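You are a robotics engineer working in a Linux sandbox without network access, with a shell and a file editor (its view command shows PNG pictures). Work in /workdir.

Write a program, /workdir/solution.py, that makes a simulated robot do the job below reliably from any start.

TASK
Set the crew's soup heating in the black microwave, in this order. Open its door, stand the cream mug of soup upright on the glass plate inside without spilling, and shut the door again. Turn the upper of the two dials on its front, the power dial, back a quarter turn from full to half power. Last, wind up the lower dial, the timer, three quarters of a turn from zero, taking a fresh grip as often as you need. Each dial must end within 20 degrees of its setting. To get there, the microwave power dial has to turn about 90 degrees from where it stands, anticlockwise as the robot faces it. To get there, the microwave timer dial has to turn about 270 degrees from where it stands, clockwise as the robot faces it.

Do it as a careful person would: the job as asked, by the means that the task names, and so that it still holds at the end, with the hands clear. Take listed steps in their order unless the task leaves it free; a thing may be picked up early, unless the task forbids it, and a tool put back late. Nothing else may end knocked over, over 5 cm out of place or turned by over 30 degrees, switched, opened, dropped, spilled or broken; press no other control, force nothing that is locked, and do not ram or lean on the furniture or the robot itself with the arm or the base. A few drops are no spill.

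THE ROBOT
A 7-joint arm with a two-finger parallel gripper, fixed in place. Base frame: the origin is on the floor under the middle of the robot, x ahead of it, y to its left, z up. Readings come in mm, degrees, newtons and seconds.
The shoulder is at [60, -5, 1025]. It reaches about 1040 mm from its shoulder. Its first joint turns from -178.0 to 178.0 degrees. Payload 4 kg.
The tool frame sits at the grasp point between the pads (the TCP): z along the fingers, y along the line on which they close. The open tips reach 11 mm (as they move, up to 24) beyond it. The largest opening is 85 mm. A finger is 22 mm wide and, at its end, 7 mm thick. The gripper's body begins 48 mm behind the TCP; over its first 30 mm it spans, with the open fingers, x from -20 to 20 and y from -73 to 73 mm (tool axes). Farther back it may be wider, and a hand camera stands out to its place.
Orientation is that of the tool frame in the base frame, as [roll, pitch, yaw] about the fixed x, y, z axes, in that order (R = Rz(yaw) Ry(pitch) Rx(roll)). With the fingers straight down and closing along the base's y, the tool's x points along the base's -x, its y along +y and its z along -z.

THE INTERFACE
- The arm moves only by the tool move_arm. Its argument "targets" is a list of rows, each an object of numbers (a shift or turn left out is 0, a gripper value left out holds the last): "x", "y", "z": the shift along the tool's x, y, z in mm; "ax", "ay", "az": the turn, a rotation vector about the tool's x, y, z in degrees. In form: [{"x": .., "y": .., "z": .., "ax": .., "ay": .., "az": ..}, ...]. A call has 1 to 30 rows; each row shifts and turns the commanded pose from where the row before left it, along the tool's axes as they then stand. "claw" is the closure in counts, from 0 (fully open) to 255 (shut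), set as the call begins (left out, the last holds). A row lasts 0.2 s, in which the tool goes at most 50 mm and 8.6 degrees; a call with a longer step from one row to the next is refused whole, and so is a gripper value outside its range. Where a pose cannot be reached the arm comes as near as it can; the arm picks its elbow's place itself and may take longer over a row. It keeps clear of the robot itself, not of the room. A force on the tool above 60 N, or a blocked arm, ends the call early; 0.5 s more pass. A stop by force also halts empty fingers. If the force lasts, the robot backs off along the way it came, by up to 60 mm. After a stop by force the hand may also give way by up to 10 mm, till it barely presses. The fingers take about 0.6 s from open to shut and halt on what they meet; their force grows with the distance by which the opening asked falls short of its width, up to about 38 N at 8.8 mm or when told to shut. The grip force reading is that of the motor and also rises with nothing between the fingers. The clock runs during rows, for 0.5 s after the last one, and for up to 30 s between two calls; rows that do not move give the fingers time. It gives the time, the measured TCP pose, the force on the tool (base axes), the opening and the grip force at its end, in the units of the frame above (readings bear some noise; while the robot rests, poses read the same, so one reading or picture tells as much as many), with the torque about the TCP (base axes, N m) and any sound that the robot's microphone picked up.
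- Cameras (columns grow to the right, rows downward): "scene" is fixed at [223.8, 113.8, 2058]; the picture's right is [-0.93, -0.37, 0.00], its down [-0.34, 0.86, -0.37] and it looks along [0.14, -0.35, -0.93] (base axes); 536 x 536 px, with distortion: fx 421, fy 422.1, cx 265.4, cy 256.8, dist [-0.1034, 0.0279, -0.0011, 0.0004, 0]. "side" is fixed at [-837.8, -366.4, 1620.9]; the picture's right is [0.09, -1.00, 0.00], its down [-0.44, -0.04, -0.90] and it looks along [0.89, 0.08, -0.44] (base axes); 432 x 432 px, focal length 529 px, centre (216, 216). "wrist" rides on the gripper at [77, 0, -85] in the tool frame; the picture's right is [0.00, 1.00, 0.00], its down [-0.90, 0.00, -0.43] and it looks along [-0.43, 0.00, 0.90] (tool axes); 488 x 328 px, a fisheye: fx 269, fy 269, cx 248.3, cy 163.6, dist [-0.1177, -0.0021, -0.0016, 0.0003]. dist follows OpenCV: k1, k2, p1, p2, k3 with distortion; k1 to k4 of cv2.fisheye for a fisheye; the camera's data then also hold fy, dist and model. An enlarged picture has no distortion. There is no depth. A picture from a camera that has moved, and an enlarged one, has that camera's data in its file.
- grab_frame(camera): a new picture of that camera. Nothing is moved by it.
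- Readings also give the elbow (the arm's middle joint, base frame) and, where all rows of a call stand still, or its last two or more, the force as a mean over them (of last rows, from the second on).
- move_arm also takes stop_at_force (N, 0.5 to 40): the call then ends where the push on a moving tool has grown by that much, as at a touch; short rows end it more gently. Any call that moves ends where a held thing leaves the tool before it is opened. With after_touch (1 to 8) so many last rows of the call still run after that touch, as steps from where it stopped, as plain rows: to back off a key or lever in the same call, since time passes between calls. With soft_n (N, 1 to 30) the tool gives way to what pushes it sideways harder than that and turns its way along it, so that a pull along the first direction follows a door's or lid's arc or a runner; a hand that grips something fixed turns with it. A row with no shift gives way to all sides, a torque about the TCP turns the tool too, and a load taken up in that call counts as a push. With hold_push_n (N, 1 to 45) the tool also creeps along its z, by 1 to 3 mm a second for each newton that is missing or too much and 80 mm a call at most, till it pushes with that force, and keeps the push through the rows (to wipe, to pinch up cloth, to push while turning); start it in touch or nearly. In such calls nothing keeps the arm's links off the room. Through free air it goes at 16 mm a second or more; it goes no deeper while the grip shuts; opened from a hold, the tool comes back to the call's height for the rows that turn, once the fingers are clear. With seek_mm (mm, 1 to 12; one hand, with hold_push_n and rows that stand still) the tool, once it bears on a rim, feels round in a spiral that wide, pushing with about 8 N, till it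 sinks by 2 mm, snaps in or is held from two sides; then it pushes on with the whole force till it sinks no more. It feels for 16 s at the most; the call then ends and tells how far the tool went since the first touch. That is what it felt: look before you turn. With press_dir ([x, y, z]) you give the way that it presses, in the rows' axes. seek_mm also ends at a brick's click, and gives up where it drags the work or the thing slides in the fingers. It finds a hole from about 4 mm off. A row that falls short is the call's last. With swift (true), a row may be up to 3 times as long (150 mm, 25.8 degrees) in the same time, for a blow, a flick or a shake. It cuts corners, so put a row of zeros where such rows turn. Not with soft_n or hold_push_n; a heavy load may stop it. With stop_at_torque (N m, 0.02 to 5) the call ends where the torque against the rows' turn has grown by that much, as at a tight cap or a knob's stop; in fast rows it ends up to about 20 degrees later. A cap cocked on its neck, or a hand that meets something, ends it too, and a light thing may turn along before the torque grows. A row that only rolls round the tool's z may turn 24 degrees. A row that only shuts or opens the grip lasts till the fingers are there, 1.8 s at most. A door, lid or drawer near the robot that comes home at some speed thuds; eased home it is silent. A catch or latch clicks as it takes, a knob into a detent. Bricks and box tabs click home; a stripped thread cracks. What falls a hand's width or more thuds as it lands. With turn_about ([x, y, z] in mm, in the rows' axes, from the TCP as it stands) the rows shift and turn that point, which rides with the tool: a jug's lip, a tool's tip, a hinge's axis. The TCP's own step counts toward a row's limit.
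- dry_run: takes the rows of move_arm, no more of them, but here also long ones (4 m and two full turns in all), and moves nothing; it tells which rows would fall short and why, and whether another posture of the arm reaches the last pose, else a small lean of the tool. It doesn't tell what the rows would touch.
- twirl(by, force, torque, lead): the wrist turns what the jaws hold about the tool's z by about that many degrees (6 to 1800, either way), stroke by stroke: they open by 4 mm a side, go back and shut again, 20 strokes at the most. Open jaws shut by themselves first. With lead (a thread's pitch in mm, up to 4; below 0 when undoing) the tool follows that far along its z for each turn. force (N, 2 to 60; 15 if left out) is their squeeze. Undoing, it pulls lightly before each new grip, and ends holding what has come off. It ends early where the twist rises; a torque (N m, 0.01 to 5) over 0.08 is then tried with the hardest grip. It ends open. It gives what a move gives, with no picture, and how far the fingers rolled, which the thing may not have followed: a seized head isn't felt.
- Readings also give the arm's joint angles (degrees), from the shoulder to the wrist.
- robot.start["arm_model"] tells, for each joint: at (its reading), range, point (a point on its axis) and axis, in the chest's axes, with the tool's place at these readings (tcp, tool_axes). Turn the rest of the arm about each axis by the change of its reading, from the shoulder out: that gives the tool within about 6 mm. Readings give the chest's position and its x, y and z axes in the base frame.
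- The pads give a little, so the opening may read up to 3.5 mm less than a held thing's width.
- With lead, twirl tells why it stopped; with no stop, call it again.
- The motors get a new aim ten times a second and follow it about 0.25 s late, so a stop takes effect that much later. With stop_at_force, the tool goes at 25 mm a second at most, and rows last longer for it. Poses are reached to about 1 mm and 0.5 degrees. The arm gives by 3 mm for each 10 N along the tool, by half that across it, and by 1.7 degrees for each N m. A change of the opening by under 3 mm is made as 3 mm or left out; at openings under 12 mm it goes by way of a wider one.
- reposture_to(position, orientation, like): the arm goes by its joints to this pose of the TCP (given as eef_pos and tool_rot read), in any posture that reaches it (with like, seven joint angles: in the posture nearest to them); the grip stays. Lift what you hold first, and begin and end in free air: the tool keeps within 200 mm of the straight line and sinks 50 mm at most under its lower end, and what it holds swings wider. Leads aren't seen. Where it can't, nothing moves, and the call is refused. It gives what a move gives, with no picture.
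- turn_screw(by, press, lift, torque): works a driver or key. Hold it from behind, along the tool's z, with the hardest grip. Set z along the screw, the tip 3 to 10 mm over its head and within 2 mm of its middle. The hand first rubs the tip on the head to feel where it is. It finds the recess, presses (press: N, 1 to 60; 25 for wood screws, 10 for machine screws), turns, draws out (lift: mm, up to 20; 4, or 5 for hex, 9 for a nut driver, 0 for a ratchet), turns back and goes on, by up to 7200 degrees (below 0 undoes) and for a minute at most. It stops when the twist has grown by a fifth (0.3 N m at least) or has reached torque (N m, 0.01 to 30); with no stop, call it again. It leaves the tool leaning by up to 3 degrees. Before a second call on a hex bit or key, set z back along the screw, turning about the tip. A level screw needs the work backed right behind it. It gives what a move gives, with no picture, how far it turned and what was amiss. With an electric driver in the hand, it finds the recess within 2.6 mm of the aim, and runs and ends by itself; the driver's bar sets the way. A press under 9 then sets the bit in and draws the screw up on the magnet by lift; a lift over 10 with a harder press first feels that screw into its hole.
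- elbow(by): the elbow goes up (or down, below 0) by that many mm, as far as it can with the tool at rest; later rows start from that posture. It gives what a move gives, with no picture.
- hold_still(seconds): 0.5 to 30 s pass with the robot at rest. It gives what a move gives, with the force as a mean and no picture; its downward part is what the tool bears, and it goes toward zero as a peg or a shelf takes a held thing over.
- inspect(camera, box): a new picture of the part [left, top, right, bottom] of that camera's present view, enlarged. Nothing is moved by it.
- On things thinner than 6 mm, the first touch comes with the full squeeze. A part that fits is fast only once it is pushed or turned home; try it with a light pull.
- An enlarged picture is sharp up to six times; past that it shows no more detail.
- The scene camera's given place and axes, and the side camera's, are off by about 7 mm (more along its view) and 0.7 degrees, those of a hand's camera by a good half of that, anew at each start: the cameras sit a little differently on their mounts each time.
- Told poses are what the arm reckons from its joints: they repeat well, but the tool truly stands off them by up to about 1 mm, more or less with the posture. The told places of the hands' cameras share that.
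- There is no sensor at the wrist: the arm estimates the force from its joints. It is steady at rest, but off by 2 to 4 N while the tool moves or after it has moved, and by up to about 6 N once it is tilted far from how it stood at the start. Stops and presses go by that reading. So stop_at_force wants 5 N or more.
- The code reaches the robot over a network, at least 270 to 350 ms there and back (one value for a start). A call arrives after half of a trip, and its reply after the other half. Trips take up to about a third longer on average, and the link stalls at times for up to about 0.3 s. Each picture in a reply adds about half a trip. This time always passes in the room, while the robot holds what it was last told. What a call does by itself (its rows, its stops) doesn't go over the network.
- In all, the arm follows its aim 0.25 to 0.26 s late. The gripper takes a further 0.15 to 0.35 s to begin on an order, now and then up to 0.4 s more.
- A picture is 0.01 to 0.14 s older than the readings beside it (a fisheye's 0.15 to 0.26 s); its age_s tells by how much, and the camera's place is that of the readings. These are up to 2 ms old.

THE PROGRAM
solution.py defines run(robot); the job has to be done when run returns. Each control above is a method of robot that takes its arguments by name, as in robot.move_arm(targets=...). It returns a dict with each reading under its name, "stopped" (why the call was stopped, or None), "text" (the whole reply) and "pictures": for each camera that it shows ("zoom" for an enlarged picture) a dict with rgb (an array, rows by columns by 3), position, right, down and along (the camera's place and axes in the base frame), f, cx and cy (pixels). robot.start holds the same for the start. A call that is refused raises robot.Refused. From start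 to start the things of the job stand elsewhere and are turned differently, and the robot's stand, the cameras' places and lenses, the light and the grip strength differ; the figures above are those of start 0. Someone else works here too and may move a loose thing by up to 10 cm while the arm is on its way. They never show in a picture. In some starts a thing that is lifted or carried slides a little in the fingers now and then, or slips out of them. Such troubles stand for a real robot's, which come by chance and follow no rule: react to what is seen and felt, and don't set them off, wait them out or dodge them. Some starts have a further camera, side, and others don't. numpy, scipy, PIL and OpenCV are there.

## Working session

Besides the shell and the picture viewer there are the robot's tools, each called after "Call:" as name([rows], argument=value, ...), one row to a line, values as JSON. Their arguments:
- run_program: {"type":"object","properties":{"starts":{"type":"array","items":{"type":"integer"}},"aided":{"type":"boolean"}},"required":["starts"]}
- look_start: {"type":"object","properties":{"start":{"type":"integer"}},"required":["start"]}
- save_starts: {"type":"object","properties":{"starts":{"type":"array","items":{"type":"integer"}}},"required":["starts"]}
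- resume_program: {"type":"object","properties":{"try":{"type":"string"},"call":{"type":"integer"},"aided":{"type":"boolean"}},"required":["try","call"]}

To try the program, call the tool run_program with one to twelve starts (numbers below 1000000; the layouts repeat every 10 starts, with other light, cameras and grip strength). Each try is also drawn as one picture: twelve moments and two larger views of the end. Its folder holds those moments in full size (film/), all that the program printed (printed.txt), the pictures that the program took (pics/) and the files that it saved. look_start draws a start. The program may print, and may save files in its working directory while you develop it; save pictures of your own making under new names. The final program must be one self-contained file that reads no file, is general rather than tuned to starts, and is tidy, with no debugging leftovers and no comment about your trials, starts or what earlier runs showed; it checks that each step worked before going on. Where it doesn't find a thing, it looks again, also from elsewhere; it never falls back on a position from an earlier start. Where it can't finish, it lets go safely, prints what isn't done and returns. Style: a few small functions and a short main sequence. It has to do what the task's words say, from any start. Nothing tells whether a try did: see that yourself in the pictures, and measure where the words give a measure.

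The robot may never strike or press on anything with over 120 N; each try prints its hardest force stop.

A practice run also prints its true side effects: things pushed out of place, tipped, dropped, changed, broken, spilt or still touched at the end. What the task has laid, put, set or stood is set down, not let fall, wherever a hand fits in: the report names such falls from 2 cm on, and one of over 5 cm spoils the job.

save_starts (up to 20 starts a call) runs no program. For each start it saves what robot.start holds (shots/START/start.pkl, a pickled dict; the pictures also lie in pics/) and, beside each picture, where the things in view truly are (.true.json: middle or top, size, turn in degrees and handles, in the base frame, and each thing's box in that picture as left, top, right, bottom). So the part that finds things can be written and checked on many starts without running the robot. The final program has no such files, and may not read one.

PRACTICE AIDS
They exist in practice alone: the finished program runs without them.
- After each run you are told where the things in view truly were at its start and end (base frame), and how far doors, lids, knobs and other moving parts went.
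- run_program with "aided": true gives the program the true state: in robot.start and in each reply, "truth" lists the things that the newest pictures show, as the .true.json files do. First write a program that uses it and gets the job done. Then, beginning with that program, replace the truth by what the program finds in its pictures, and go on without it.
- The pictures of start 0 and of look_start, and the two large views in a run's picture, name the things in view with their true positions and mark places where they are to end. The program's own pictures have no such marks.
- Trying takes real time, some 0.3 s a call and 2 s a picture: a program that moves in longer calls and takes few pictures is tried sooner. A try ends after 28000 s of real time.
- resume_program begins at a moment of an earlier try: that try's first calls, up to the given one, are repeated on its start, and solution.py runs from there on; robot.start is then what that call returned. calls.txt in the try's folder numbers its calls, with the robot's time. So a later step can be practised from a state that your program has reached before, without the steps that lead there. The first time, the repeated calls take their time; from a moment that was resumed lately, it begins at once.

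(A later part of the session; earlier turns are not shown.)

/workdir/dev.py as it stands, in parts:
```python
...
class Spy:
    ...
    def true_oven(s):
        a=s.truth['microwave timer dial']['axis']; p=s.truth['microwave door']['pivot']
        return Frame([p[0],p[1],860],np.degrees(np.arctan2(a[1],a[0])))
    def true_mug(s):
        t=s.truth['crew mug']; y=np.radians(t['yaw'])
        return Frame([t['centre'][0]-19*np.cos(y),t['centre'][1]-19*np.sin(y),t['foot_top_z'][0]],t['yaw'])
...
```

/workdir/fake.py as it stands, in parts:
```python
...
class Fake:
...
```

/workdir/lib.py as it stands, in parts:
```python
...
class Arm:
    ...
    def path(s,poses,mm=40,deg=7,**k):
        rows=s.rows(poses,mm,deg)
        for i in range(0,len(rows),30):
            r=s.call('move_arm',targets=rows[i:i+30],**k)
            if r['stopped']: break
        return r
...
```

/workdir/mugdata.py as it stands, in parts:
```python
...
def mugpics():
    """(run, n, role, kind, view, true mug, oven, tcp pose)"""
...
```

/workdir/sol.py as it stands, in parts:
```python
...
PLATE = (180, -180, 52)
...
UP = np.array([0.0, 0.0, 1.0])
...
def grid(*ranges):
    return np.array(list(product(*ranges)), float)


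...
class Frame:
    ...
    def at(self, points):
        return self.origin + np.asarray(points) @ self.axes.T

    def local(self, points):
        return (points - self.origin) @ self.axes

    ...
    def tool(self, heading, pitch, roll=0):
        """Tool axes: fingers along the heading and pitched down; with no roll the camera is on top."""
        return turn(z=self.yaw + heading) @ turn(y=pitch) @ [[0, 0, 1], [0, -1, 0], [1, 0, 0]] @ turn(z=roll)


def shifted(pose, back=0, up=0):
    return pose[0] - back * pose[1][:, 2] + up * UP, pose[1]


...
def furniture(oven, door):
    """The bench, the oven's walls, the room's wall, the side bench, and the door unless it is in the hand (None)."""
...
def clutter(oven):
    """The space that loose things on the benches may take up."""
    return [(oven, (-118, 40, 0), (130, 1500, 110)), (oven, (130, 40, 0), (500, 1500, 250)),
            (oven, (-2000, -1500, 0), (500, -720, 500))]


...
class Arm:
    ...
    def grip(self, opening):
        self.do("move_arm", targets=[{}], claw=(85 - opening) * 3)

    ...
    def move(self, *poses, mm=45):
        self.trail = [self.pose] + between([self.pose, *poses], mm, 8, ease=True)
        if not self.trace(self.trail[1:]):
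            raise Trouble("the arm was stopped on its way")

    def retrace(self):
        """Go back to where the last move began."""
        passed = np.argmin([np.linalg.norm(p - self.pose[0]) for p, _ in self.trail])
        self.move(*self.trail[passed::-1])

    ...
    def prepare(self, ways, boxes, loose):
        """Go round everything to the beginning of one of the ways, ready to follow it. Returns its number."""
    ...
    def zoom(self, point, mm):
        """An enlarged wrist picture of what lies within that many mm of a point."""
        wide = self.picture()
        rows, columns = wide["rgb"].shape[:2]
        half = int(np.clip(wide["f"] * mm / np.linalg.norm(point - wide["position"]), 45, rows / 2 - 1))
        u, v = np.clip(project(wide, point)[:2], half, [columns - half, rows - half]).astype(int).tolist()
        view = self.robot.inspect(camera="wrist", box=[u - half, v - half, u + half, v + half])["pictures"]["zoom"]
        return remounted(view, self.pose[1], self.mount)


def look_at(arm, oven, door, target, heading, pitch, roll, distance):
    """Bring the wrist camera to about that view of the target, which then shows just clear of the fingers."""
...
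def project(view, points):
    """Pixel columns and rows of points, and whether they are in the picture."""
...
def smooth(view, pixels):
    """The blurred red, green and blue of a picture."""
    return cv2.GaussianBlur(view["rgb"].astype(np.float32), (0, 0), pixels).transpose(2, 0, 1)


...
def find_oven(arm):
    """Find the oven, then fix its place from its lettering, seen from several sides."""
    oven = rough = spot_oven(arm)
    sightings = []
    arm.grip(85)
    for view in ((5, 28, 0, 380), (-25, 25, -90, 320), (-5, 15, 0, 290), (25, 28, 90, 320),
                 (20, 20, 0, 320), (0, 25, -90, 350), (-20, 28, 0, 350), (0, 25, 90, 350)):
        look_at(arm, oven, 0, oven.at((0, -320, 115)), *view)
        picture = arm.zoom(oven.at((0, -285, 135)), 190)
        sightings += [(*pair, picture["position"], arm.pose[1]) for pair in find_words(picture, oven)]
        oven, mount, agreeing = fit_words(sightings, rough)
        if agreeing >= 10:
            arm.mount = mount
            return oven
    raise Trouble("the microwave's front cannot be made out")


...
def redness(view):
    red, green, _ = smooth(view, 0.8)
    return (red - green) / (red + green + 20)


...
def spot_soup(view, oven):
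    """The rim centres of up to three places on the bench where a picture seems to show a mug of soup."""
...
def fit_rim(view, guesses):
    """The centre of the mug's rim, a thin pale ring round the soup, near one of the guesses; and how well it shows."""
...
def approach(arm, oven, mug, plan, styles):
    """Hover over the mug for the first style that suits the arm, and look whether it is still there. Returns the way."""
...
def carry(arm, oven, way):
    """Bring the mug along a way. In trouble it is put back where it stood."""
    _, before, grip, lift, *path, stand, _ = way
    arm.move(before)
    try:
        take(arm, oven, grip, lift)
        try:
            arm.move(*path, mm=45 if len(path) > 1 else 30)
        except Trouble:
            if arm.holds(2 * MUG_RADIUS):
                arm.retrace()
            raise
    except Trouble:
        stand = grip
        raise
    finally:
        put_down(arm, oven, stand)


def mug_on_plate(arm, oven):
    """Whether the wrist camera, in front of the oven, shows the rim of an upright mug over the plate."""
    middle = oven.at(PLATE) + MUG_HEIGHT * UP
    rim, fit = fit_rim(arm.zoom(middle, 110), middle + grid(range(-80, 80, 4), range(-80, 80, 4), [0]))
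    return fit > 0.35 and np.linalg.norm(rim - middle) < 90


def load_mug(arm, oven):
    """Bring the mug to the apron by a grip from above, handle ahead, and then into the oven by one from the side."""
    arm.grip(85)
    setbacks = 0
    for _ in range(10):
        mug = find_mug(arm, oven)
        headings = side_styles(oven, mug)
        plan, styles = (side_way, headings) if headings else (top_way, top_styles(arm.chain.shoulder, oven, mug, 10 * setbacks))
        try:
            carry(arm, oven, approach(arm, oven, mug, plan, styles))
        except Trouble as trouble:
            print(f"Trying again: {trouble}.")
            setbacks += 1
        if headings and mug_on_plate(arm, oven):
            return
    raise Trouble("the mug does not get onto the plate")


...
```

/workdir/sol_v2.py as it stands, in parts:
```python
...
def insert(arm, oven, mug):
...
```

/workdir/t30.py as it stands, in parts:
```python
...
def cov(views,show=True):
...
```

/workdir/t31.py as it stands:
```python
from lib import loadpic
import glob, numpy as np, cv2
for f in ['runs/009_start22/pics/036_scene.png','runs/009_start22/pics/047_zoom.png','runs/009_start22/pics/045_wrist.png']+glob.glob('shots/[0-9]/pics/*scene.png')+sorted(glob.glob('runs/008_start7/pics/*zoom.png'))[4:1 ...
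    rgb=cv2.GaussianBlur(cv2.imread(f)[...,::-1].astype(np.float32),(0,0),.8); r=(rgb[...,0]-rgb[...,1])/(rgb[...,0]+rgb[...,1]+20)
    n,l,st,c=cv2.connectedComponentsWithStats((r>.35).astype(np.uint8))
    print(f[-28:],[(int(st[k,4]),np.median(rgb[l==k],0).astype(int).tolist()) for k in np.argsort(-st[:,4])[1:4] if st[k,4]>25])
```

```bash
cd /workdir && cat runs/009_start22/out.txt | cut -c1-230 | head -150
```

```text
   >> fit_top (array([ 538.6, -223.9,  860. ]), np.float64(0.03777130201027762), np.float32(0.8533691))
  2 move t2 {'targets': 1, 'claw': 0} [ 269.2 -262.8 1164. ] q [ -50    3    2   82    0   95 -128] F [ 0.3 -0.3  0. ] M [0.05, 0.05, 0.02] op 85.3 ['mean force: [0.18, -0.25, -0.18]']
   >> lack 0
  3 repo t11 {} [ 366.9 -424.4 1008.3] q [-99  47 -41  73 -18  77  26] F [-1.6 -1.3  1.1] M [0.0, 0.1, -0.09] op 85.3 []
  4 repo t16 {} [ 277.2 -566.7 1065.8] q [-124   70  -66   69  -26   67  102] F [-1.3 -1.2  2.3] M [-0.16, 0.47, 0.13] op 85.3 []
   >> find_words [array([-3.8,  0.7]), array([-3.4, 10.6]), array([-15.8,  12.8])]
   >> fit_words (array([ 557.2, -230.3,  858.8]), np.float64(-0.2166915833223646), np.int64(3))
   >> lack 0
  7 repo t21 {} [ 362.4 -506.3 1065.1] q [-126   65  -86   90    9   38  146] F [0.2 0.1 3.2] M [-0.16, 0.54, -0.25] op 85.3 []
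   >> find_words []
   >> fit_words (array([ 557.2, -230.3,  858.8]), np.float64(-0.2166915833223646), np.int64(3))
   >> lack 0
 10 repo t25 {} [ 368.  -533.2  979.9] q [-126   95  -81   92  -20   32  116] F [-0.8 -1.2  1.8] M [-0.14, 0.4, 0.04] op 85.3 []
   >> find_words [array([-0.2,  0.8]), array([0.6, 1.4]), array([16.5,  3.1])]
   >> fit_words (array([ 548.3, -226.1,  860.7]), np.float64(0.6765698207668269), np.int64(5))
   >> lack 0
 13 repo t33 {} [ 362.9 -588.7 1076.2] q [-111   62  -66   60   -9   63    1] F [-0.5 -0.3  1.9] M [-0.17, 0.38, -0.12] op 85.3 []
   >> find_words [array([-5.6, -0.8]), array([-4.9,  2.2]), array([-10.6,   6.1])]
   >> fit_words (array([ 553.4, -231.4,  860.2]), np.float64(0.1098601448546093), np.int64(8))
   >> lack 0
 16 repo t40 {} [ 338.9 -571.2 1008. ] q [-121   91  -86   70   -4   56   96] F [-1.9 -1.2  1.6] M [-0.18, 0.34, -0.01] op 85.3 []
   >> find_words [array([ 1.4, -1.2]), array([2.3, 0.3]), array([-0.9,  2.4])]
   >> fit_words (array([ 553.6, -231.5,  860.2]), np.float64(0.10148263351333567), np.int64(11))
   >> find_oven (array([ 553.6, -231.5,  860.2]), np.float64(0.10148263351333567), [-1.08, 2.17, -3.1, 0.26, 0.31, -0.27])
 19 move t44 {'targets': 1, 'claw': 135} [-215.2 -339.2  147.6] q [-121   91  -86   70   -4   56   95] F [-1.9 -1.3  1.4] M [-0.18, 0.32, 0.01] op 40.3 ['mean force: [-1.83, -1.25, 1.58]']
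   >> lack 0
 20 repo t49 {} [-146.4 -272.2  195. ] q [-106   70  -79   60    4   73   61] F [-1.8 -1.4  2.8] M [-0.25, 0.28, 0.01] op 40.3 []
 21 repo t52 {} [-117.5 -263.4  230.9] q [-92  52 -68  51  16  80  42] F [-0.2  0.5  1. ] M [-0.22, 0.11, -0.16] op 40.3 []
 22 repo t54 {} [ -63.4 -307.9  248.5] q [-76  50 -66  40  40  82  17] F [-0.9  0.2  0.6] M [-0.18, 0.05, -0.05] op 40.3 []
 23 move t57 {'targets': 13, 'stop_at_force': 12} [ -37.3 -316.8  189.7] q [-75  54 -63  45  40  75  16] F [ 0.2 -1.2  1.1] M [0.15, 0.13, 0.03] op 40.3 []
 24 move t59 {'targets': 1, 'claw': 255} [ -37.4 -316.6  190. ] q [-75  54 -63  45  41  75  16] F [-1.4  0.2  1.5] M [-0.14, 0.13, 0.15] op 12.0 ['mean force: [-0.9, -0.5, 1.57]']
 25 move t66 {'targets': 28} [-317.3  -25.9  189.7] q [-115  -20  -59  117    0   55  -43] F [-5.5 -1.   0.5] M [-0.07, 0.07, 0.11] op 12.0 []
 26 move t68 {'targets': 1, 'claw': 135} [-317.4  -25.5  189.6] q [-115  -20  -58  117    0   55  -43] F [-0.6 -0.7  0.4] M [0.16, -0.11, 0.03] op 39.7 ['mean force: [-0.68, -0.71, 0.45]']
 27 move t69 {'targets': 4} [-311.     0.6  250.7] q [-108  -24  -50  108   -2   68  -40] F [-0.2  2.1 -0.3] M [-0.23, 0.18, -0.02] op 39.7 []
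   >> swing_door 78.45202352860161
 28 move t71 {'targets': 1, 'claw': 0} [-311.2    0.4  250.3] q [-108  -24  -50  108   -2   68  -40] F [-0.2  2.2 -0.1] M [-0.24, 0.18, -0.02] op 84.8 ['mean force: [-0.17, 2.25, -0.08]']
   >> spot_soup [array([184., 787.,  95.]), array([219., 423.,  95.])]
   >> spot_soup []
   >> lack 0
 31 repo t77 {} [-154.1  165.5  299.3] q [-96 -33 -71  94  -2  76 -45] F [ 1.   1.3 -1.3] M [-0.29, 0.13, -0.21] op 84.8 []
 32 repo t79 {} [ -9.8 494.1 286.4] q [-106  -41  -94   62  -33   86  -33] F [-0.5 -0.1 -0.2] M [-0.04, -0.14, -0.01] op 84.8 []
 33 repo t82 {} [ 99.6 749.4 271. ] q [-124  -56 -106   25  -58   80   -5] F [ 0.2 -0.8  3.3] M [0.01, 0.24, -0.01] op 84.8 []
   >> spot_soup [array([191., 836.,  95.])]
   >> fit_rim (array([196. , 838.9,  95. ]), '0.48')
   >> lack 0
 37 repo t94 {} [ 32.2 656.4 244.1] q [-109  -47 -103   58  -50   75    4] F [0.1 0.1 1.3] M [-0.09, 0.15, -0.07] op 84.8 []
 38 repo t97 {} [ 73.6 531.8 240.5] q [-104  -44  -94   81  -54   56   20] F [-0.6  0.5  0.3] M [-0.14, -0.08, -0.13] op 84.8 []
 39 repo t98 {} [ 98.1 411.7 252.3] q [-109  -38  -92   92  -62   48   34] F [-0.7 -1.2  0.1] M [0.09, -0.06, -0.02] op 84.8 []
   >> spot_soup [array([226., 423.,  95.])]
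   >> fit_rim (array([225.8, 423.7,  95. ]), '1.05')
   >> fit_handle (np.float64(-8.101482633513342), '0.92')
   >> lack 0
 43 repo t109 {} [-43.4 338.1 298.2] q [-76   7 -69 101 -40  56 -12] F [-1.1 -0.4  2.8] M [-0.19, 0.19, 0.0] op 84.8 []
 44 repo t112 {} [  1.8 452.1 326. ] q [-28  31 -64  66   0  75 -37] F [-2.  -0.6  2.4] M [-0.14, -0.18, -0.14] op 84.8 []
 45 repo t114 {} [ 37.7 475.2 297.3] q [-15  36 -57  57   8  79 -41] F [-1.4 -0.2  1.8] M [-0.08, -0.09, -0.02] op 84.8 []
 46 repo t117 {} [190.1 440.  172. ] q [ 15  54 -35  32  45  88 -57] F [0. 0. 1.] M [-0.04, 0.04, 0.13] op 84.8 []
   >> spot_soup [array([226., 423.,  95.])]
   >> fit_rim (array([227. , 424.5,  95. ]), '1.25')
   >> fit_handle (np.float64(-8.101482633513342), '0.86')
 50 move t121 {'targets': 4} [204.4 435.1 135.8] q [ 13  56 -37  35  47  83 -58] F [-1.2  1.   0.5] M [-0.17, -0.04, 0.05] op 84.8 []
 51 move t125 {'targets': 16, 'stop_at_force': 8} [227.5 423.9  65.4] q [ 12  61 -35  38  47  76 -59] F [0.6 0.2 1.2] M [-0.12, 0.24, -0.01] op 84.8 []
 52 move t127 {'targets': 1, 'claw': 255} [227.3 424.3  66.2] q [ 12  61 -35  38  47  76 -59] F [1.6 0.6 1.2] M [-0.13, 0.29, 0.0] op 78.8 ['mean force: [0.83, 0.03, 1.27]']
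 53 move t129 {'targets': 4} [226.9 425.2 104.5] q [ 13  60 -34  31  46  82 -56] F [ 0.1  0.9 -3.9] M [-0.09, 0.07, -0.17] op 78.8 []
   >> fit_rim (array([227.1, 424.9, 139.1]), '0.98')
 56 move t137 {'targets': 28} [ -54.2 -230.7  105.4] q [-72  42 -38  72  17  55  23] F [-0.3 -0.1 -4.2] M [-0.02, -0.03, 0.1] op 78.8 []
 57 move t143 {'targets': 23, 'stop_at_force': 6} [ -54.6 -230.3   66.3] q [-71  44 -36  75  18  50  23] F [ 0.1  1.  -1. ] M [-0.16, 0.05, -0.02] op 78.8 ["stopped in row 23: the force on the tool changed by as much as was asked;
 58 move t144 {'targets': 1, 'claw': 0} [ -54.5 -230.4   66.7] q [-71  44 -36  75  18  50  23] F [0.1 0.3 0.9] M [-0.06, 0.06, -0.03] op 85.3 ['mean force: [-0.11, 0.63, 0.21]']
 59 move t146 {'targets': 7} [ -75.7 -224.9  127.7] q [-74  39 -38  73  15  57  25] F [-1.1 -0.2  0.8] M [0.04, -0.06, -0.08] op 85.3 []
 60 move t148 {'targets': 4} [ -92.6 -220.5  175.3] q [-76  35 -39  70  13  63  27] F [-0.5 -1.1  1.3] M [0.07, 0.05, -0.11] op 85.3 []
   >> spot_soup [array([ -68., -235.,   95.]), array([184., 787.,  95.])]
   >> spot_soup [array([ -54., -228.,   95.])]
   >> fit_rim (array([ -55.5, -231.1,   95. ]), '1.18')
   >> fit_handle (np.float64(1.898517366486658), '0.88')
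   >> lack 0
 65 repo t154 {} [-98.  -95.9 481.2] q [-37  -2   2  74   2  60  52] F [ 0.7 -0.6 -0.7] M [-0.13, -0.03, -0.14] op 85.3 []
 66 repo t158 {} [-298.1 -158.8  584.1] q [  6 -29  68  78 -34  62  96] F [ 0.5 -1.5  1. ] M [-0.09, 0.28, 0.06] op 85.3 []
 67 repo t162 {} [-118.  -247.6  161.3] q [ 64 -80 102  82 -13  51 100] F [-2.4 -1.6  2.1] M [-0.25, 0.43, 0.04] op 85.3 []
   >> spot_soup [array([ -61., -228.,   95.])]
   >> fit_rim (array([ -57.2, -232.2,   95. ]), '1.03')
   >> fit_handle (np.float64(1.898517366486658), '0.47')
 71 move t166 {'targets': 5} [-124.5 -250.4   52.1] q [ 64 -91 107  80 -10  52 108] F [-1.9  0.2  3.1] M [-0.29, 0.44, -0.23] op 85.3 []
 72 move t170 {'targets': 15, 'stop_at_force': 8} [ -56.2 -231.9   46. ] q [ 70 -92 106  81  -9  44 108] F [-1.6 -0.5  3.8] M [-0.41, 0.65, -0.1] op 85.3 []
 73 move t172 {'targets': 1, 'claw': 255} [ -56.4 -231.5   47. ] q [ 70 -92 106  81  -9  44 108] F [-2.7  0.6  5.9] M [-0.24, 0.46, -0.01] op 77.9 ['mean force: [-2.62, 0.42, 5.11]']
 74 move t174 {'targets': 6} [ -57.1 -233.   123.9] q [ 70 -84 103  83 -13  44 102] F [-2.2 -1.2 -2.6] M [-0.22, 0.18, -0.21] op 77.9 []
   >> fit_rim (array([ -57.6, -234.1,  170.5]), '0.77')
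 77 move t178 {'targets': 10} [ 165.4 -181.2  123. ] q [ 96 -86 102  70 -16  30 102] F [-2.1 -0.7 -2.8] M [-0.26, 0.38, -0.17] op 77.9 []
 78 move t182 {'targets': 15, 'stop_at_force': 6} [ 165.3 -179.6  100.9] q [ 96 -89 102  70 -15  29 104] F [-2.4 -1.6  0.8] M [-0.26, 0.4, 0.02] op 77.9 ["stopped in row 15: the force on the tool changed by as much as was asked; t
 79 move t184 {'targets': 1, 'claw': 0} [ 165.2 -179.7  101. ] q [ 96 -89 102  70 -15  29 104] F [-3.1 -0.6  2.7] M [-0.24, 0.4, -0.11] op 85.3 ['mean force: [-2.92, -1.14, 1.91]']
 80 move t186 {'targets': 7} [ 102.4 -196.7  106.3] q [ 88 -88 102  76 -14  32 103] F [-1.2 -2.1  2.2] M [-0.09, 0.51, 0.14] op 85.3 []
 81 move t188 {'targets': 6} [ -53.6 -237.6  120.7] q [ 71 -85 104  82 -14  44 104] F [-1.  -0.2  3.3] M [-0.21, 0.47, -0.12] op 85.3 []
   >> fit_rim (array([ 171.8, -180.4,  147. ]), '0.49')
 84 move t191 {'targets': 1, 'claw': 135} [ -53.6 -237.7  120.7] q [ 71 -85 104  82 -14  44 104] F [-1.2 -0.1  3.1] M [-0.2, 0.44, -0.15] op 39.9 ['mean force: [-1.14, -0.24, 3.23]']
   >> lack 0
 85 repo t198 {} [-237.9 -138.2  365.9] q [ 40 -57  66  92  13  60  35] F [-0.5 -0.2  2.2] M [-0.09, 0.2, -0.16] op 39.9 []
 86 repo t202 {} [-363.    44.   354.3] q [ 12 -49  31 102  16  84 -14] F [0.2 0.5 0.3] M [-0.16, -0.08, 0.05] op 39.9 []
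 87 repo t206 {} [-313.9   -1.6  248.9] q [-20 -12   6 111  26  75 -77] F [0.6 1.6 0. ] M [-0.1, 0.22, -0.03] op 39.9 []
 88 move t210 {'targets': 13, 'stop_at_force': 12} [-317.9  -28.6  190.3] q [-22  -8  10 119  28  62 -77] F [ 0.4  0.5 -0.2] M [-0.05, 0.2, 0.08] op 39.9 []
 89 move t211 {'targets': 1, 'claw': 255} [-317.4  -28.   190.3] q [-22  -8  10 119  28  62 -77] F [2.2 1.4 0.1] M [-0.01, 0.36, 0.23] op 12.8 ['mean force: [1.33, 0.9, 0.21]']
 90 move t218 {'targets': 28} [ -46.4 -316.   189.7] q [-52  42  12  49 -25  70  44] F [-11.7  12.6  -0.8] M [-0.73, 0.56, 0.12] op 12.4 []
 91 move t220 {'targets': 9, 'stop_at_force': 20} [ -38.3 -317.   189.7] q [-52  43  12  48 -25  70  44] F [-14.   11.6  -1.3] M [-0.67, 0.02, 0.47] op 12.8 ['heard: click']
 92 move t222 {'targets': 1, 'claw': 135} [ -38.2 -317.   189.8] q [-52  43  12  49 -25  70  44] F [-0.1  0.2 -0.8] M [-0.06, -0.01, 0.01] op 40.3 ['mean force: [-0.05, 0.36, -0.82]']
 93 move t224 {'targets': 4} [ -58.3 -308.9  252.9] q [-54  40  12  42 -25  79  42] F [-0.2  0.2  0.1] M [-0.02, 0.0, -0.06] op 40.3 []
   >> swing_door 0.13949582219260037
 94 move t225 {'targets': 1, 'claw': 159} [ -58.  -308.7  252.6] q [-54  40  12  42 -25  79  42] F [0.1 0.3 0. ] M [-0.05, 0.02, -0.07] op 32.3 ['mean force: [-0.07, 0.22, 0.03]']
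   >> lack 0
 95 repo t231 {} [-129.4 -439.2  298.4] q [-79  39 -31  50  13  52 -13] F [ 0.4 -1.1  0.3] M [0.01, 0.15, -0.19] op 32.3 []
 96 repo t235 {} [-202.4 -594.   333. ] q [-83  42 -23  60  41   8 -24] F [ 0.5  0.6 -0.5] M [-0.14, 0.1, -0.13] op 32.3 []
 97 repo t238 {} [-153.7 -530.5  293.9] q [-88  46 -15  71  74 -38 -40] F [ 0.6 -0.2  0.4] M [-0.06, 0.08, -0.07] op 32.3 []
 98 repo t241 {} [ -91.3 -400.6  193.3] q [-88  64 -16  59  97 -75 -58] F [-1.1 -1.   2.2] M [-0.13, 0.27, 0.06] op 32.3 []
   >> fit_mark 179 0.11
101 move t244 {'targets': 4} [ -91.1 -401.3  195.2] q [-88  64 -16  59  97 -75 -58] F [-0.7 -0.3  1.2] M [-0.12, 0.17, -0.1] op 32.3 []
102 move t247 {'targets': 10, 'stop_at_force': 8} [ -45.7 -401.5  193.4] q [-84  65 -17  56  97 -71 -59] F [-3.3 -1.8  3.6] M [-0.12, 0.62, 0.06] op 32.3 []
103 move t248 {'targets': 1, 'claw': 255} [ -46.  -401.3  193.3] q [-84  65 -17  56  97 -71 -59] F [-4.5 -0.4  2.3] M [-0.14, 0.47, 0.02] op 8.8 ['mean force: [-3.76, -0.79, 2.53]']
104 move t252 {'targets': 12, 'stop_at_torque': 1.5} [ -46.  -401.4  193.5] q [-85  65 -19  56  98 -70  31] F [-3.1 -2.9  2.9] M [-0.21, 0.62, 0.11] op 8.8 ['heard: click']
105 move t253 {'targets': 1, 'claw': 159} [ -45.3 -400.6  195. ] q [-85  65 -19  56  98 -70  31] F [-1.3 -1.3  2.9] M [-0.17, 0.43, 0.01] op 31.5 ['mean force: [-2.49, -1.77, 1.34]']
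106 move t255 {'targets': 4} [ -91.3 -401.2  194.3] q [-90  64 -20  59 101 -73  32] F [-0.9 -1.4  1.8] M [0.01, 0.39, 0.03] op 31.9 []
   >> fit_mark 89 0.13
109 move t258 {'targets': 4} [-136.2 -400.8  195. ] q [-94  63 -19  60 102 -77  32] F [-1.2 -0.9  2.9] M [-0.09, 0.56, -0.06] op 31.9 []
110 move t259 {'targets': 1, 'claw': 159} [-136.2 -400.7  194.8] q [-94  63 -19  60 102 -77  32] F [-1.2 -0.8  2.7] M [-0.09, 0.55, -0.07] op 31.9 ['mean force: [-1.07, -0.84, 2.72]']
   >> lack 0
111 repo t264 {} [ -91.3 -401.2   97.2] q [-88  73 -16  58  98 -75 -50] F [-1.6 -0.5  1.6] M [-0.24, 0.32, -0.16] op 31.9 []
   >> fit_mark -0 0.12
114 move t267 {'targets': 4} [ -91.1 -401.1   97. ] q [-88  73 -16  57  98 -76 -50] F [-2.4  0.2  0.7] M [-0.13, 0.14, -0.22] op 31.5 []
115 move t270 {'targets': 10, 'stop_at_force': 8} [ -45.9 -400.5   97. ] q [-84  74 -16  56  96 -72 -51] F [-2.8 -0.8  1.1] M [-0.2, 0.29, -0.11] op 31.5 []
116 move t272 {'targets': 1, 'claw': 255} [ -46.2 -401.3   97. ] q [-84  74 -16  56  96 -72 -51] F [-1.6 -2.7  2. ] M [-0.03, 0.48, -0.17] op 8.8 ['mean force: [-2.08, -1.22, 1.72]']
117 move t275 {'targets': 12, 'stop_at_torque': 1.5} [ -46.1 -402.1   96.4] q [ -83   74  -13   55   94  -74 -143] F [-2.2 -4.1  1.5] M [-0.35, 0.21, -0.28] op 8.8 []
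118 move t277 {'targets': 1, 'claw': 159} [ -45.5 -400.6   97.5] q [ -83   73  -14   55   94  -74 -143] F [-2.  -0.1  1.2] M [-0.15, 0.29, -0.2] op 31.9 ['mean force: [-2.41, -1.11, 1.09]']
119 move t278 {'targets': 4} [ -91.1 -400.6   97.6] q [ -87   72  -14   58   96  -76 -142] F [-1.5  0.2  2.5] M [-0.06, 0.45, -0.27] op 31.9 []
   >> fit_mark 93 0.11
122 move t285 {'targets': 25} [ -90.7 -401.3   96. ] q [-90  74 -20  57 101 -74  37] F [-2.2 -1.6  1.9] M [-0.13, 0.36, 0.15] op 31.9 []
123 move t288 {'targets': 9, 'stop_at_force': 8} [ -45.9 -400.9   97.5] q [-86  74 -20  55  99 -70  36] F [-1.1 -0.4  1.7] M [-0.24, 0.39, -0.07] op 31.5 []
124 move t291 {'targets': 1, 'claw': 255} [ -46.2 -401.1   96.6] q [-86  74 -20  55  99 -70  36] F [-0.3 -0.9  0. ] M [-0.34, 0.46, 0.03] op 8.8 ['mean force: [-0.41, -0.95, 1.45]']
125 move t296 {'targets': 23, 'stop_at_torque': 1.5} [ -46.2 -401.6   96.5] q [ -84   74  -15   55   95  -73 -141] F [-4.2 -2.5 -2.7] M [-0.33, 0.62, 0.05] op 8.8 []
126 move t299 {'targets': 1, 'claw': 159} [ -46.  -401.6   95.4] q [ -84   74  -15   55   95  -73 -141] F [-2.3 -0.3  1.7] M [-0.11, 0.34, -0.03] op 31.9 ['mean force: [-2.29, -0.57, 0.65]']
127 move t300 {'targets': 4} [ -91.1 -401.    97.7] q [ -87   72  -14   58   96  -76 -140] F [-1.9 -1.4  2.7] M [-0.1, 0.47, 0.04] op 31.9 []
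   >> fit_mark 271 0.10
130 move t303 {'targets': 4} [-136.6 -400.8   97.1] q [ -91   72  -12   60   97  -80 -139] F [-0.4 -0.6  2.5] M [-0.1, 0.54, -0.1] op 31.9 []
The soup is heating.
```

```bash
cd /workdir && export OMP_NUM_THREADS=1 && sed -i '/^cov(/d;/^def T/d' t30.py && cat > t32.py <<'E'
from t30 import *
def V(*vs): return [((0,y,z),*v) for (y,z),*v in vs]
cov(V(((-295,90),5,28,0,400),((-345,135),15,22,-90,380),((-295,90),-30,15,0,350),((-270,135),15,25,90,370)))
cov(V(((-295,90),5,28,0,400),((-345,135),15,22,-90,380),((-295,90),-30,15,0,350),((-270,135),15,25,90,370),((-295,90),0,50,0,360)))
cov(V(((-295,90),5,28,0,400),((-345,135),15,22,-90,380),((-295,90),-30,15,0,350),((-270,135),-15,25,90,370),((-295,90),25,38,0,360)))
E
python t32.py; sed -i "s/036_scene/038_scene/" t31.py; python t31.py
```

```text
    ((0, -295, 90), 5, 28, 0, 400) [328  42] [315 168] [174 164] tcp [-278.7 -319.4  189.7]
    ((0, -345, 135), 15, 22, -90, 380) [323 182] [188 174] [207  47] tcp [-234.  -452.5  237.6]
    ((0, -295, 90), -30, 15, 0, 350) [310  32] [307 159] [158 196]X tcp [-213.6 -171.7  111.3]
    ((0, -270, 135), 15, 25, 90, 370) [179  36] [314  56] [295 197] tcp [-242.1 -290.1  246.5]
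dial xyz, hinge x [0.78, 0.32, 0.42, 1.65] mount [1.15, 1.24, 1.22, 0.17, 0.17, 0.09]
    ((0, -295, 90), 5, 28, 0, 400) [328  42] [315 168] [174 164] tcp [-278.7 -319.4  189.7]
    ((0, -345, 135), 15, 22, -90, 380) [323 182] [188 174] [207  47] tcp [-234.  -452.5  237.6]
    ((0, -295, 90), -30, 15, 0, 350) [310  32] [307 159] [158 196]X tcp [-213.6 -171.7  111.3]
    ((0, -270, 135), 15, 25, 90, 370) [179  36] [314  56] [295 197] tcp [-242.1 -290.1  246.5]
    ((0, -295, 90), 0, 50, 0, 360) [351  46] [318 159]X [167 161] tcp [-196.3 -295.   256.6]
dial xyz, hinge x [0.67, 0.29, 0.38, 1.35] mount [0.98, 1.1, 1.05, 0.16, 0.15, 0.09]
    ((0, -295, 90), 5, 28, 0, 400) [328  42] [315 168] [174 164] tcp [-278.7 -319.4  189.7]
    ((0, -345, 135), 15, 22, -90, 380) [323 182] [188 174] [207  47] tcp [-234.  -452.5  237.6]
    ((0, -295, 90), -30, 15, 0, 350) [310  32] [307 159] [158 196]X tcp [-213.6 -171.7  111.3]
    ((0, -270, 135), -15, 25, 90, 370) [170  53] [289  65] [314 203]X tcp [-219.7 -166.3  246.5]
    ((0, -295, 90), 25, 38, 0, 360) [347  46] [318 186]X [180 144] tcp [-205.4 -390.8  212.1]
dial xyz, hinge x [0.66, 0.3, 0.41, 1.46] mount [1.05, 1.21, 1.01, 0.17, 0.15, 0.09]
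9_start22/pics/038_scene.png [(140, [160, 48, 44]), (60, [158, 64, 43]), (57, [151, 53, 38])]
09_start22/pics/047_zoom.png [(8853, [181, 63, 58])]
9_start22/pics/045_wrist.png [(1127, [172, 64, 63])]
shots/3/pics/000_scene.png [(197, [145, 43, 38]), (130, [164, 57, 25])]
shots/8/pics/000_scene.png [(466, [165, 53, 19]), (72, [137, 50, 47]), (59, [163, 48, 38])]
shots/5/pics/000_scene.png [(140, [162, 59, 30])]
shots/9/pics/000_scene.png [(364, [145, 51, 21]), (42, [136, 46, 45])]
shots/2/pics/000_scene.png [(1750, [144, 38, 32]), (169, [146, 47, 24]), (44, [112, 42, 40])]
shots/6/pics/000_scene.png [(122, [159, 57, 30])]
shots/7/pics/000_scene.png [(247, [155, 56, 26]), (217, [125, 37, 35]), (28, [116, 38, 32])]
shots/0/pics/000_scene.png [(124, [131, 49, 28]), (54, [138, 44, 36]), (29, [125, 47, 44])]
shots/4/pics/000_scene.png [(103, [128, 45, 21]), (76, [130, 41, 33]), (35, [133, 48, 47])]
shots/1/pics/000_scene.png [(226, [160, 49, 46]), (173, [165, 57, 24])]
008_start7/pics/037_zoom.png [(14413, [167, 58, 24])]
008_start7/pics/044_zoom.png [(10293, [173, 57, 18])]
008_start7/pics/049_zoom.png [(12940, [148, 55, 30]), (63, [149, 59, 35])]
008_start7/pics/051_zoom.png [(13740, [160, 58, 31])]
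008_start7/pics/054_zoom.png [(11988, [96, 37, 20])]
008_start7/pics/060_zoom.png [(9288, [115, 35, 14])]
008_start7/pics/067_zoom.png [(3210, [225, 75, 31])]
```

```bash
cd /workdir && cat data.py mugdata.py; ls -t t*.py | head -14; for f in t24.py t25.py t26.py t27.py t28.py t29.py; do echo "## $f"; cat $f; done
```

```text
from dev import *
import glob
def runs(pat='00[78]'):
    for d in sorted(glob.glob(f'runs/{pat}_start*'),key=lambda d:int(d.split('start')[1])):
        try: start,log=pickle.load(open(d+'/log.pkl','rb'))
        except Exception as e: print(d,e); continue
        yield d,start,log
class R0:
    Refused=Exception
    def __init__(s,st): s.start=st
def pics(start,log):
    """(index, kind, picture, last reading, spy with truth)"""
    spy=Spy(R0(start)); last=start
    for n,(name,k,r) in enumerate(log):
        spy.note(r)
        if 'eef_pos' in r: last=r
        for kind,c in (r.get('pictures') or {}).items(): yield n+1,kind,c,last,spy
from data import *
mounts=np.load('mounts.npy')
def fix(c,R,m):
    if c is None: return c
    spin=R@turn(*m[3:])@R.T
    return dict(c,position=np.array(c['position'])+R@m[:3],**{a:spin@np.array(c[a]) for a in('right','down','along')})
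def mugpics():
    """(run, n, role, kind, view, true mug, oven, tcp pose)"""
    for i,(d,start,log) in enumerate(runs()):
        P=[]
        for n,kind,c,last,spy in pics(start,log):
            R=Rotation.from_euler('xyz',last['tool_rot'],degrees=True).as_matrix(); m=spy.true_mug(); o=spy.true_oven()
            if spy.truth['microwave door']['now']<30: continue
            pitch=np.degrees(np.arcsin(-R[2,2])); held=70<last['opening']<84; inside=o.local(m.origin)[0]>100 and o.local(m.origin)[1]<0
            role=('held' if held else 'plate' if inside else 'free')+('S' if pitch<10 else 'T')
            yield i,n,role,kind,fix(c,R,mounts[i]),m,o,(np.array(last['eef_pos']),R)
t31.py
t32.py
t30.py
t29.py
t28.py
t15.py
t12.py
t27.py
t26.py
t25.py
t24.py
t23.py
t22.py
t21.py
## t24.py
from mugdata import *
from vis import *
from mont import mont
ims=[]
for i,n,role,kind,view,m,o,pose in mugpics():
    if (i,n) in((0,27),(0,30),(3,43),(5,46),(7,46),(9,27)):
        rim=m.at(0,0,95)
        tones = np.log(cv2.GaussianBlur(view["rgb"].astype(np.float32), (0, 0), 2) + 15) @ [[1, 0, 0], [-1, -1, 0.25], [0, 1, 0]]
        cream = [np.nanmedian(sample(view, tones[..., k], rim + circles([37], 48))) for k in range(3)]
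        unlike = np.linalg.norm(tones - cream, axis=2)
        ims+=[view['rgb'][...,::-1].copy()]+[cv2.applyColorMap(np.clip(a*255,0,255).astype(np.uint8),cv2.COLORMAP_JET) for a in (unlike/.4,(tones[...,0]-cream[0])/.4+.5,(tones[...,1]-cream[1])/.6+.5,(tones[...,2]-cream[2])/.4+.5)]
mont(ims,'v/w.png',5,280)
## t25.py
from mugdata import *
from vis import *
from fake import Fake
for i in range(20):
    f=Fake(i); spy=Spy(f); o=spy.true_oven(); m=spy.true_mug(); t=time.time()
    print(i,*['%.0f(%.2f)'%(np.linalg.norm(p-m.at(0,0,95)),s) for n in('scene',) for p,s in spot_soup(f.start['pictures'][n],o)],end=' | ')
print(time.time()-t)
for i,n,role,kind,c,m,o,pose in mugpics():
    if kind=='wrist': print('%d:%d'%(i,n),*['%.0f(%.2f)'%(np.linalg.norm(p-m.at(0,0,95)),s) for p,s in spot_soup(c,o)],end=' | ')
## t26.py
from dialdata import *
from vis import *
from mont import mont
ims=[];L=[]
for i,n,c,o,dial,now in dialpics():
    if i in(0,1,3,7,8,9):
        y,z=np.meshgrid(np.arange(28,-28,-.2),np.arange(28,-28,-.2))
        P=o.place(np.stack([0*y-32,y+dial[0],z+dial[1]],-1))
        ims.append(np.nan_to_num(np.stack([sample(c,c['rgb'][...,k].astype(float),P) for k in(2,1,0)],-1)).astype(np.uint8)); L.append(f'{i}:{n} {now}')
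mont(ims,'v/w.png',6,280,L)
## t27.py
from dialdata import *
from vis import *
l=[]
for i,n,c,o,dial,now in dialpics():
    if c['f']<700: continue
    o=Frame(o.origin+CHANCE.uniform(-1.5,1.5,3),o.yaw)
    b,s=mark_angle(c,o,dial); l.append('%d:%d %3.0f e%4.0f %.2f'%(i,n,now,wrap(b[0]-now),s))
for k in range(0,len(l),6): print('  ',' | '.join('%-22s'%a for a in l[k:k+6]))
## t28.py
from mugdata import *
for i,n,role,kind,c,m,o,pose in mugpics():
    if kind=='zoom' and role in('freeS','plateS'):
        middle=o.at(PLATE)+95*UP
        rim,fit=fit_rim(c,middle+grid(range(-80,80,4),range(-80,80,4),[0]))
        print(i,role,o.local(rim),'%.2f'%fit,project(c,middle)[2])
## t29.py
from data import *
for d,start,log in runs():
    out=[];t=0
    for name,k,r in log:
        t=r.get('t',t)
        for x in r.get('truth',[]):
            if x['name']=='microwave turntable' and x['now']>0.5 and (not out or t>out[-1][0]+3): out.append((round(t),x['now']))
    print(d,out)
from summ import truth
from fake import Fake
seen={}
for i in range(10):
    spy=Spy(Fake(i)); o=spy.true_oven()
    for n,t in spy.truth.items():
        if 'centre' in t and not n.startswith('microwave'): seen.setdefault(n,[]).append((*o.local(np.array(t['centre'])),t.get('foot_top_z',[0,0])[1]-860))
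for n,v in seen.items(): print(n,len(v),np.min(v,0),np.max(v,0))
```

```bash
cd /workdir && cp sol.py sol_v3.py && python - <<'E'
s=open('sol.py').read()
def rep(a,b):
    global s
    assert s.count(a)==1,(s.count(a),a)
    s=s.replace(a,b)
rep('''            (oven, (-2000, -1500, 0), (500, -720, 500))]''','''            (oven, (-118, 740, 0), (500, 1500, 300)), (oven, (-2000, -1500, 0), (500, -720, 500))]''')
rep('''45, rows / 2 - 1))''','''45, 0.4 * rows))''')
rep('''    for view in ((5, 28, 0, 380), (-25, 25, -90, 320), (-5, 15, 0, 290), (25, 28, 90, 320),
                 (20, 20, 0, 320), (0, 25, -90, 350), (-20, 28, 0, 350), (0, 25, 90, 350)):
        look_at(arm, oven, 0, oven.at((0, -320, 115)), *view)
        picture = arm.zoom(oven.at((0, -285, 135)), 190)
''','''    targets = {0: (0, -295, 85), -90: (0, -345, 135), 90: (0, -265, 135)}  # by roll, so that no finger hides a word
    for heading, pitch, roll in ((5, 28, 0), (15, 22, -90), (-30, 15, 0), (15, 25, 90),
                                 (20, 20, 0), (-10, 25, -90), (-15, 30, 0), (-10, 25, 90)):
        look_at(arm, oven, 0, oven.at(targets[roll]), heading, pitch, roll, 370 if sightings else 400)
        picture = arm.zoom(oven.at((0, -285, 135)), 190)
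''')
rep('''    red, green, _ = smooth(view, 0.8)
    return (red - green) / (red + green + 20)
''','''    """High for the orange red of soup, lower for crimson."""
    red, green, blue = smooth(view, 0.8)
    return np.minimum((red - green) / (red + green + 20), 0.22 + (green - blue) / (green + blue + 10))
''')
rep('''                arm.retrace()
            raise
''','''                arm.retrace()
                raise
''')
rep('''            carry(arm, oven, approach(arm, oven, mug, plan, styles))
        except Trouble as trouble:
            print(f"Trying again: {trouble}.")
            setbacks += 1
        if headings and mug_on_plate(arm, oven):
            return
''','''            carry(arm, oven, approach(arm, oven, mug, plan, styles))
            if headings and mug_on_plate(arm, oven):
                return
        except Trouble as trouble:
            print(f"Trying again: {trouble}.")
            setbacks += 1
''')
open('sol.py','w').write(s)
E
cat > t33.py <<'E'
from mugdata import *
from fake import Fake
for i in range(20):
    f=Fake(i); spy=Spy(f); o=spy.true_oven(); m=spy.true_mug()
    print(i,*['%.0f'%np.linalg.norm(p-m.at((0,0,95))) for p in spot_soup(f.start['pictures']['scene'],o)],end=' | ')
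print()
for i,n,role,kind,c,m,o,pose in mugpics():
    true=m.at((0,0,95))
    if kind=='wrist' and role[:4]=='free': print('%d:%d'%(i,n),*['%.0f'%np.linalg.norm(p-true) for p in spot_soup(c,o)],end=' | ')
print()
for i,n,role,kind,c,m,o,pose in mugpics():
    true=m.at((0,0,95))
    if kind=='zoom' and project(c,true)[2]:
        g=grid(range(-15,16,3),range(-15,16,3),[0]) if role[:4]!='held' else grid((-6,-3,0,3,6),(-6,-3,0,3,6),range(-40,20,2))
        rim,fit=fit_rim(c,true+g); print('%d:%d %s e%.0f %.2f'%(i,n,role,np.linalg.norm(rim-true),fit),end=' | ')
E
export OMP_NUM_THREADS=1; python t33.py > /tmp/t33.txt & python t12.py 0 2 5 8; wait; cat /tmp/t33.txt
```

```text
0 t 248 rep 33 cpu 20  0/41. 1/52. 9/39. 0/37. 0/36. 0/51. 0/29. 0/33. 0/37. 0/20. 0/24. ['The soup is heating.'] [90, 270] False maxz 1409
2 t 238 rep 30 cpu 23  0/50. 3/50. 2/50. 0/54. 0/36. 6/36. 3/35. 0/31. 0/38. 0/20. 0/20. ['The soup is heating.'] [90, 270] False maxz 1442
5 t 242 rep 30 cpu 18  0/53. 3/51. 2/48. 0/50. 0/36. 0/51. 3/44. 0/32. 0/36. 0/21. 0/22. ['The soup is heating.'] [90, 270] False maxz 1240
8 t 233 rep 27 cpu 14  0/51. 1/40. 2/43. 0/55. 0/38. 0/51. 3/44. 0/31. 0/35. 0/24. 0/20. ['The soup is heating.'] [90, 270] False maxz 1509
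0 11 | 1 20 | 2 14 | 3 20 500 | 4 15 | 5 10 | 6 14 | 7 1 | 8 6 | 9 7 | 10 7 | 11 26 415 | 12 32 | 13 7 | 14 23 | 15 10 | 16 8 | 17 13 | 18 27 | 19 23 | 
0:26 4 | 0:29 3 | 0:46 6 | 0:51 10 | 1:26 4 | 1:29 4 | 1:42 4 | 1:47 5 | 2:27 3 | 2:33 3 | 2:50 2 | 2:55 6 | 3:26 3 | 3:29 5 | 3:42 3 | 3:47 5 | 4:30 4 | 4:33 3 | 4:46 3 | 4:49 3 | 4:62 1 | 4:67 6 | 5:26 4 | 5:32 4 | 5:45 4 | 5:51 6 | 6:27 4 | 6:33 4 | 6:46 4 | 6:52 5 | 7:27 1 | 7:32 1 | 7:45 2 | 7:50 5 | 8:25 1 | 8:28 1 | 8:41 4 | 8:46 6 | 9:26 3 | 9:30 3 | 9:44 2 | 9:47 2 | 9:60 2 | 9:66 6 | 
0:27 freeT e2 1.12 | 0:30 freeT e3 1.19 | 0:34 heldT e3 1.00 | 0:36 heldT e4 1.00 | 0:42 heldT e11 1.03 | 0:47 freeT e2 1.17 | 0:52 freeS e1 0.79 | 0:56 heldS e5 0.81 | 0:58 heldS e3 0.90 | 0:60 heldS e4 0.73 | 0:65 plateS e7 0.46 | 1:27 freeT e2 1.11 | 1:30 freeT e1 1.17 | 1:34 heldT e2 0.89 | 1:36 heldT e2 0.88 | 1:38 heldT e4 0.84 | 1:43 freeT e1 1.16 | 1:48 freeS e2 1.06 | 1:52 heldS e6 0.76 | 1:54 heldS e4 0.79 | 1:56 heldS e4 0.53 | 1:61 plateS e9 0.44 | 2:28 freeT e3 1.00 | 2:34 freeT e1 1.22 | 2:38 heldT e3 1.00 | 2:40 heldT e3 1.00 | 2:46 heldT e3 0.88 | 2:51 freeT e2 1.19 | 2:56 freeS e1 0.91 | 2:60 heldS e4 0.89 | 2:62 heldS e4 0.90 | 2:64 heldS e4 0.69 | 2:69 plateS e6 0.48 | 3:27 freeT e2 1.22 | 3:30 freeT e2 1.16 | 3:34 heldT e3 0.79 | 3:36 heldT e3 0.82 | 3:38 heldT e3 0.79 | 3:43 freeT e1 1.14 | 3:48 freeS e1 1.07 | 3:52 heldS e3 0.75 | 3:54 heldS e3 0.78 | 3:56 heldS e3 0.53 | 3:61 plateS e7 0.42 | 4:31 freeT e0 1.17 | 4:34 freeT e0 1.20 | 4:38 heldT e2 0.97 | 4:40 heldT e2 0.97 | 4:42 heldT e3 0.96 | 4:47 freeT e1 1.20 | 4:50 freeT e2 1.16 | 4:54 heldT e4 0.69 | 4:56 heldT e3 0.72 | 4:58 heldT e1 0.81 | 4:63 freeT e0 1.21 | 4:68 freeS e1 1.04 | 4:72 heldS e3 0.75 | 4:74 heldS e3 0.94 | 5:27 freeT e2 1.11 | 5:33 freeT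 e1 1.18 | 5:37 heldT e2 0.76 | 5:39 heldT e2 0.76 | 5:41 heldT e7 0.73 | 5:46 freeT e1 1.12 | 5:52 freeS e1 1.09 | 5:56 heldS e3 0.75 | 5:58 heldS e3 0.79 | 5:60 heldS e3 0.52 | 5:65 plateS e4 0.43 | 6:28 freeT e0 1.00 | 6:34 freeT e2 1.19 | 6:38 heldT e3 0.89 | 6:40 heldT e4 0.89 | 6:42 heldT e4 0.90 | 6:47 freeT e1 1.14 | 6:53 freeS e1 1.00 | 6:57 heldS e2 0.74 | 6:59 heldS e2 0.79 | 6:61 heldS e2 0.52 | 6:66 plateS e4 0.48 | 7:28 freeT e0 1.15 | 7:33 freeT e1 1.18 | 7:37 heldT e2 0.83 | 7:39 heldT e3 0.82 | 7:41 heldT e4 0.75 | 7:46 freeT e2 1.08 | 7:51 freeS e0 1.05 | 7:55 heldS e3 0.74 | 7:57 heldS e3 0.79 | 7:59 heldS e3 0.53 | 7:64 plateS e8 0.48 | 8:26 freeT e1 1.02 | 8:29 freeT e1 1.22 | 8:33 heldT e3 0.95 | 8:35 heldT e3 0.94 | 8:37 heldT e6 0.96 | 8:42 freeT e3 1.18 | 8:47 freeS e2 0.98 | 8:51 heldS e2 0.74 | 8:53 heldS e2 0.79 | 8:55 heldS e2 0.51 | 8:60 plateS e5 0.45 | 9:27 freeT e0 0.90 | 9:31 freeT e2 1.18 | 9:35 heldT e2 0.89 | 9:37 heldT e2 0.90 | 9:40 heldT e2 0.92 | 9:45 freeT e1 1.17 | 9:48 freeT e1 1.18 | 9:52 heldT e7 0.72 | 9:54 heldT e4 0.76 | 9:56 heldT e1 0.81 | 9:61 freeT e1 1.20 | 9:67 freeS e1 1.00 | 9:71 heldS e3 0.74 | 9:73 heldS e3 0.78 | 9:75 heldS e4 0.51 | 9:80 plateS e12 0.43 | 
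```

```bash
cd /workdir && cat > dev_exp.py <<'E'
import sys; sys.path.insert(0,'/workdir')
import dev_run
from dev import *
def looks(arm,oven,tag):
    middle=oven.at(PLATE)+95*UP; out=[]
    for up in (0,35,35,25):
        if up: arm.move(shifted(arm.pose,0,up))
        rim,fit=sol.fit_rim(arm.zoom(middle,110),middle+grid(range(-80,80,4),range(-80,80,4),[0]))
        out.append('z%.0f %.2f %s'%(oven.local(arm.pose[0])[2],fit,oven.local(rim)[:2].round()))
    print(tag,*out,sep=' | ')
    return True
def run(robot):
    load=sol.load_mug
    def load2(arm,oven):
        arm.grip(85)
        p=(oven.at((-54,-237,120)),oven.tool(15,5))
        arm.prepare([[p,shifted(p,0,95)]],furniture(oven,78),clutter(oven))
        looks(arm,oven,'Empty')
        load(arm,oven)
    sol.load_mug=load2; sol.mug_on_plate=lambda a,o:looks(a,o,'Full')
    dev_run.run(robot)
E
cp dev_exp.py solution.py
```

```text
(no output)
```

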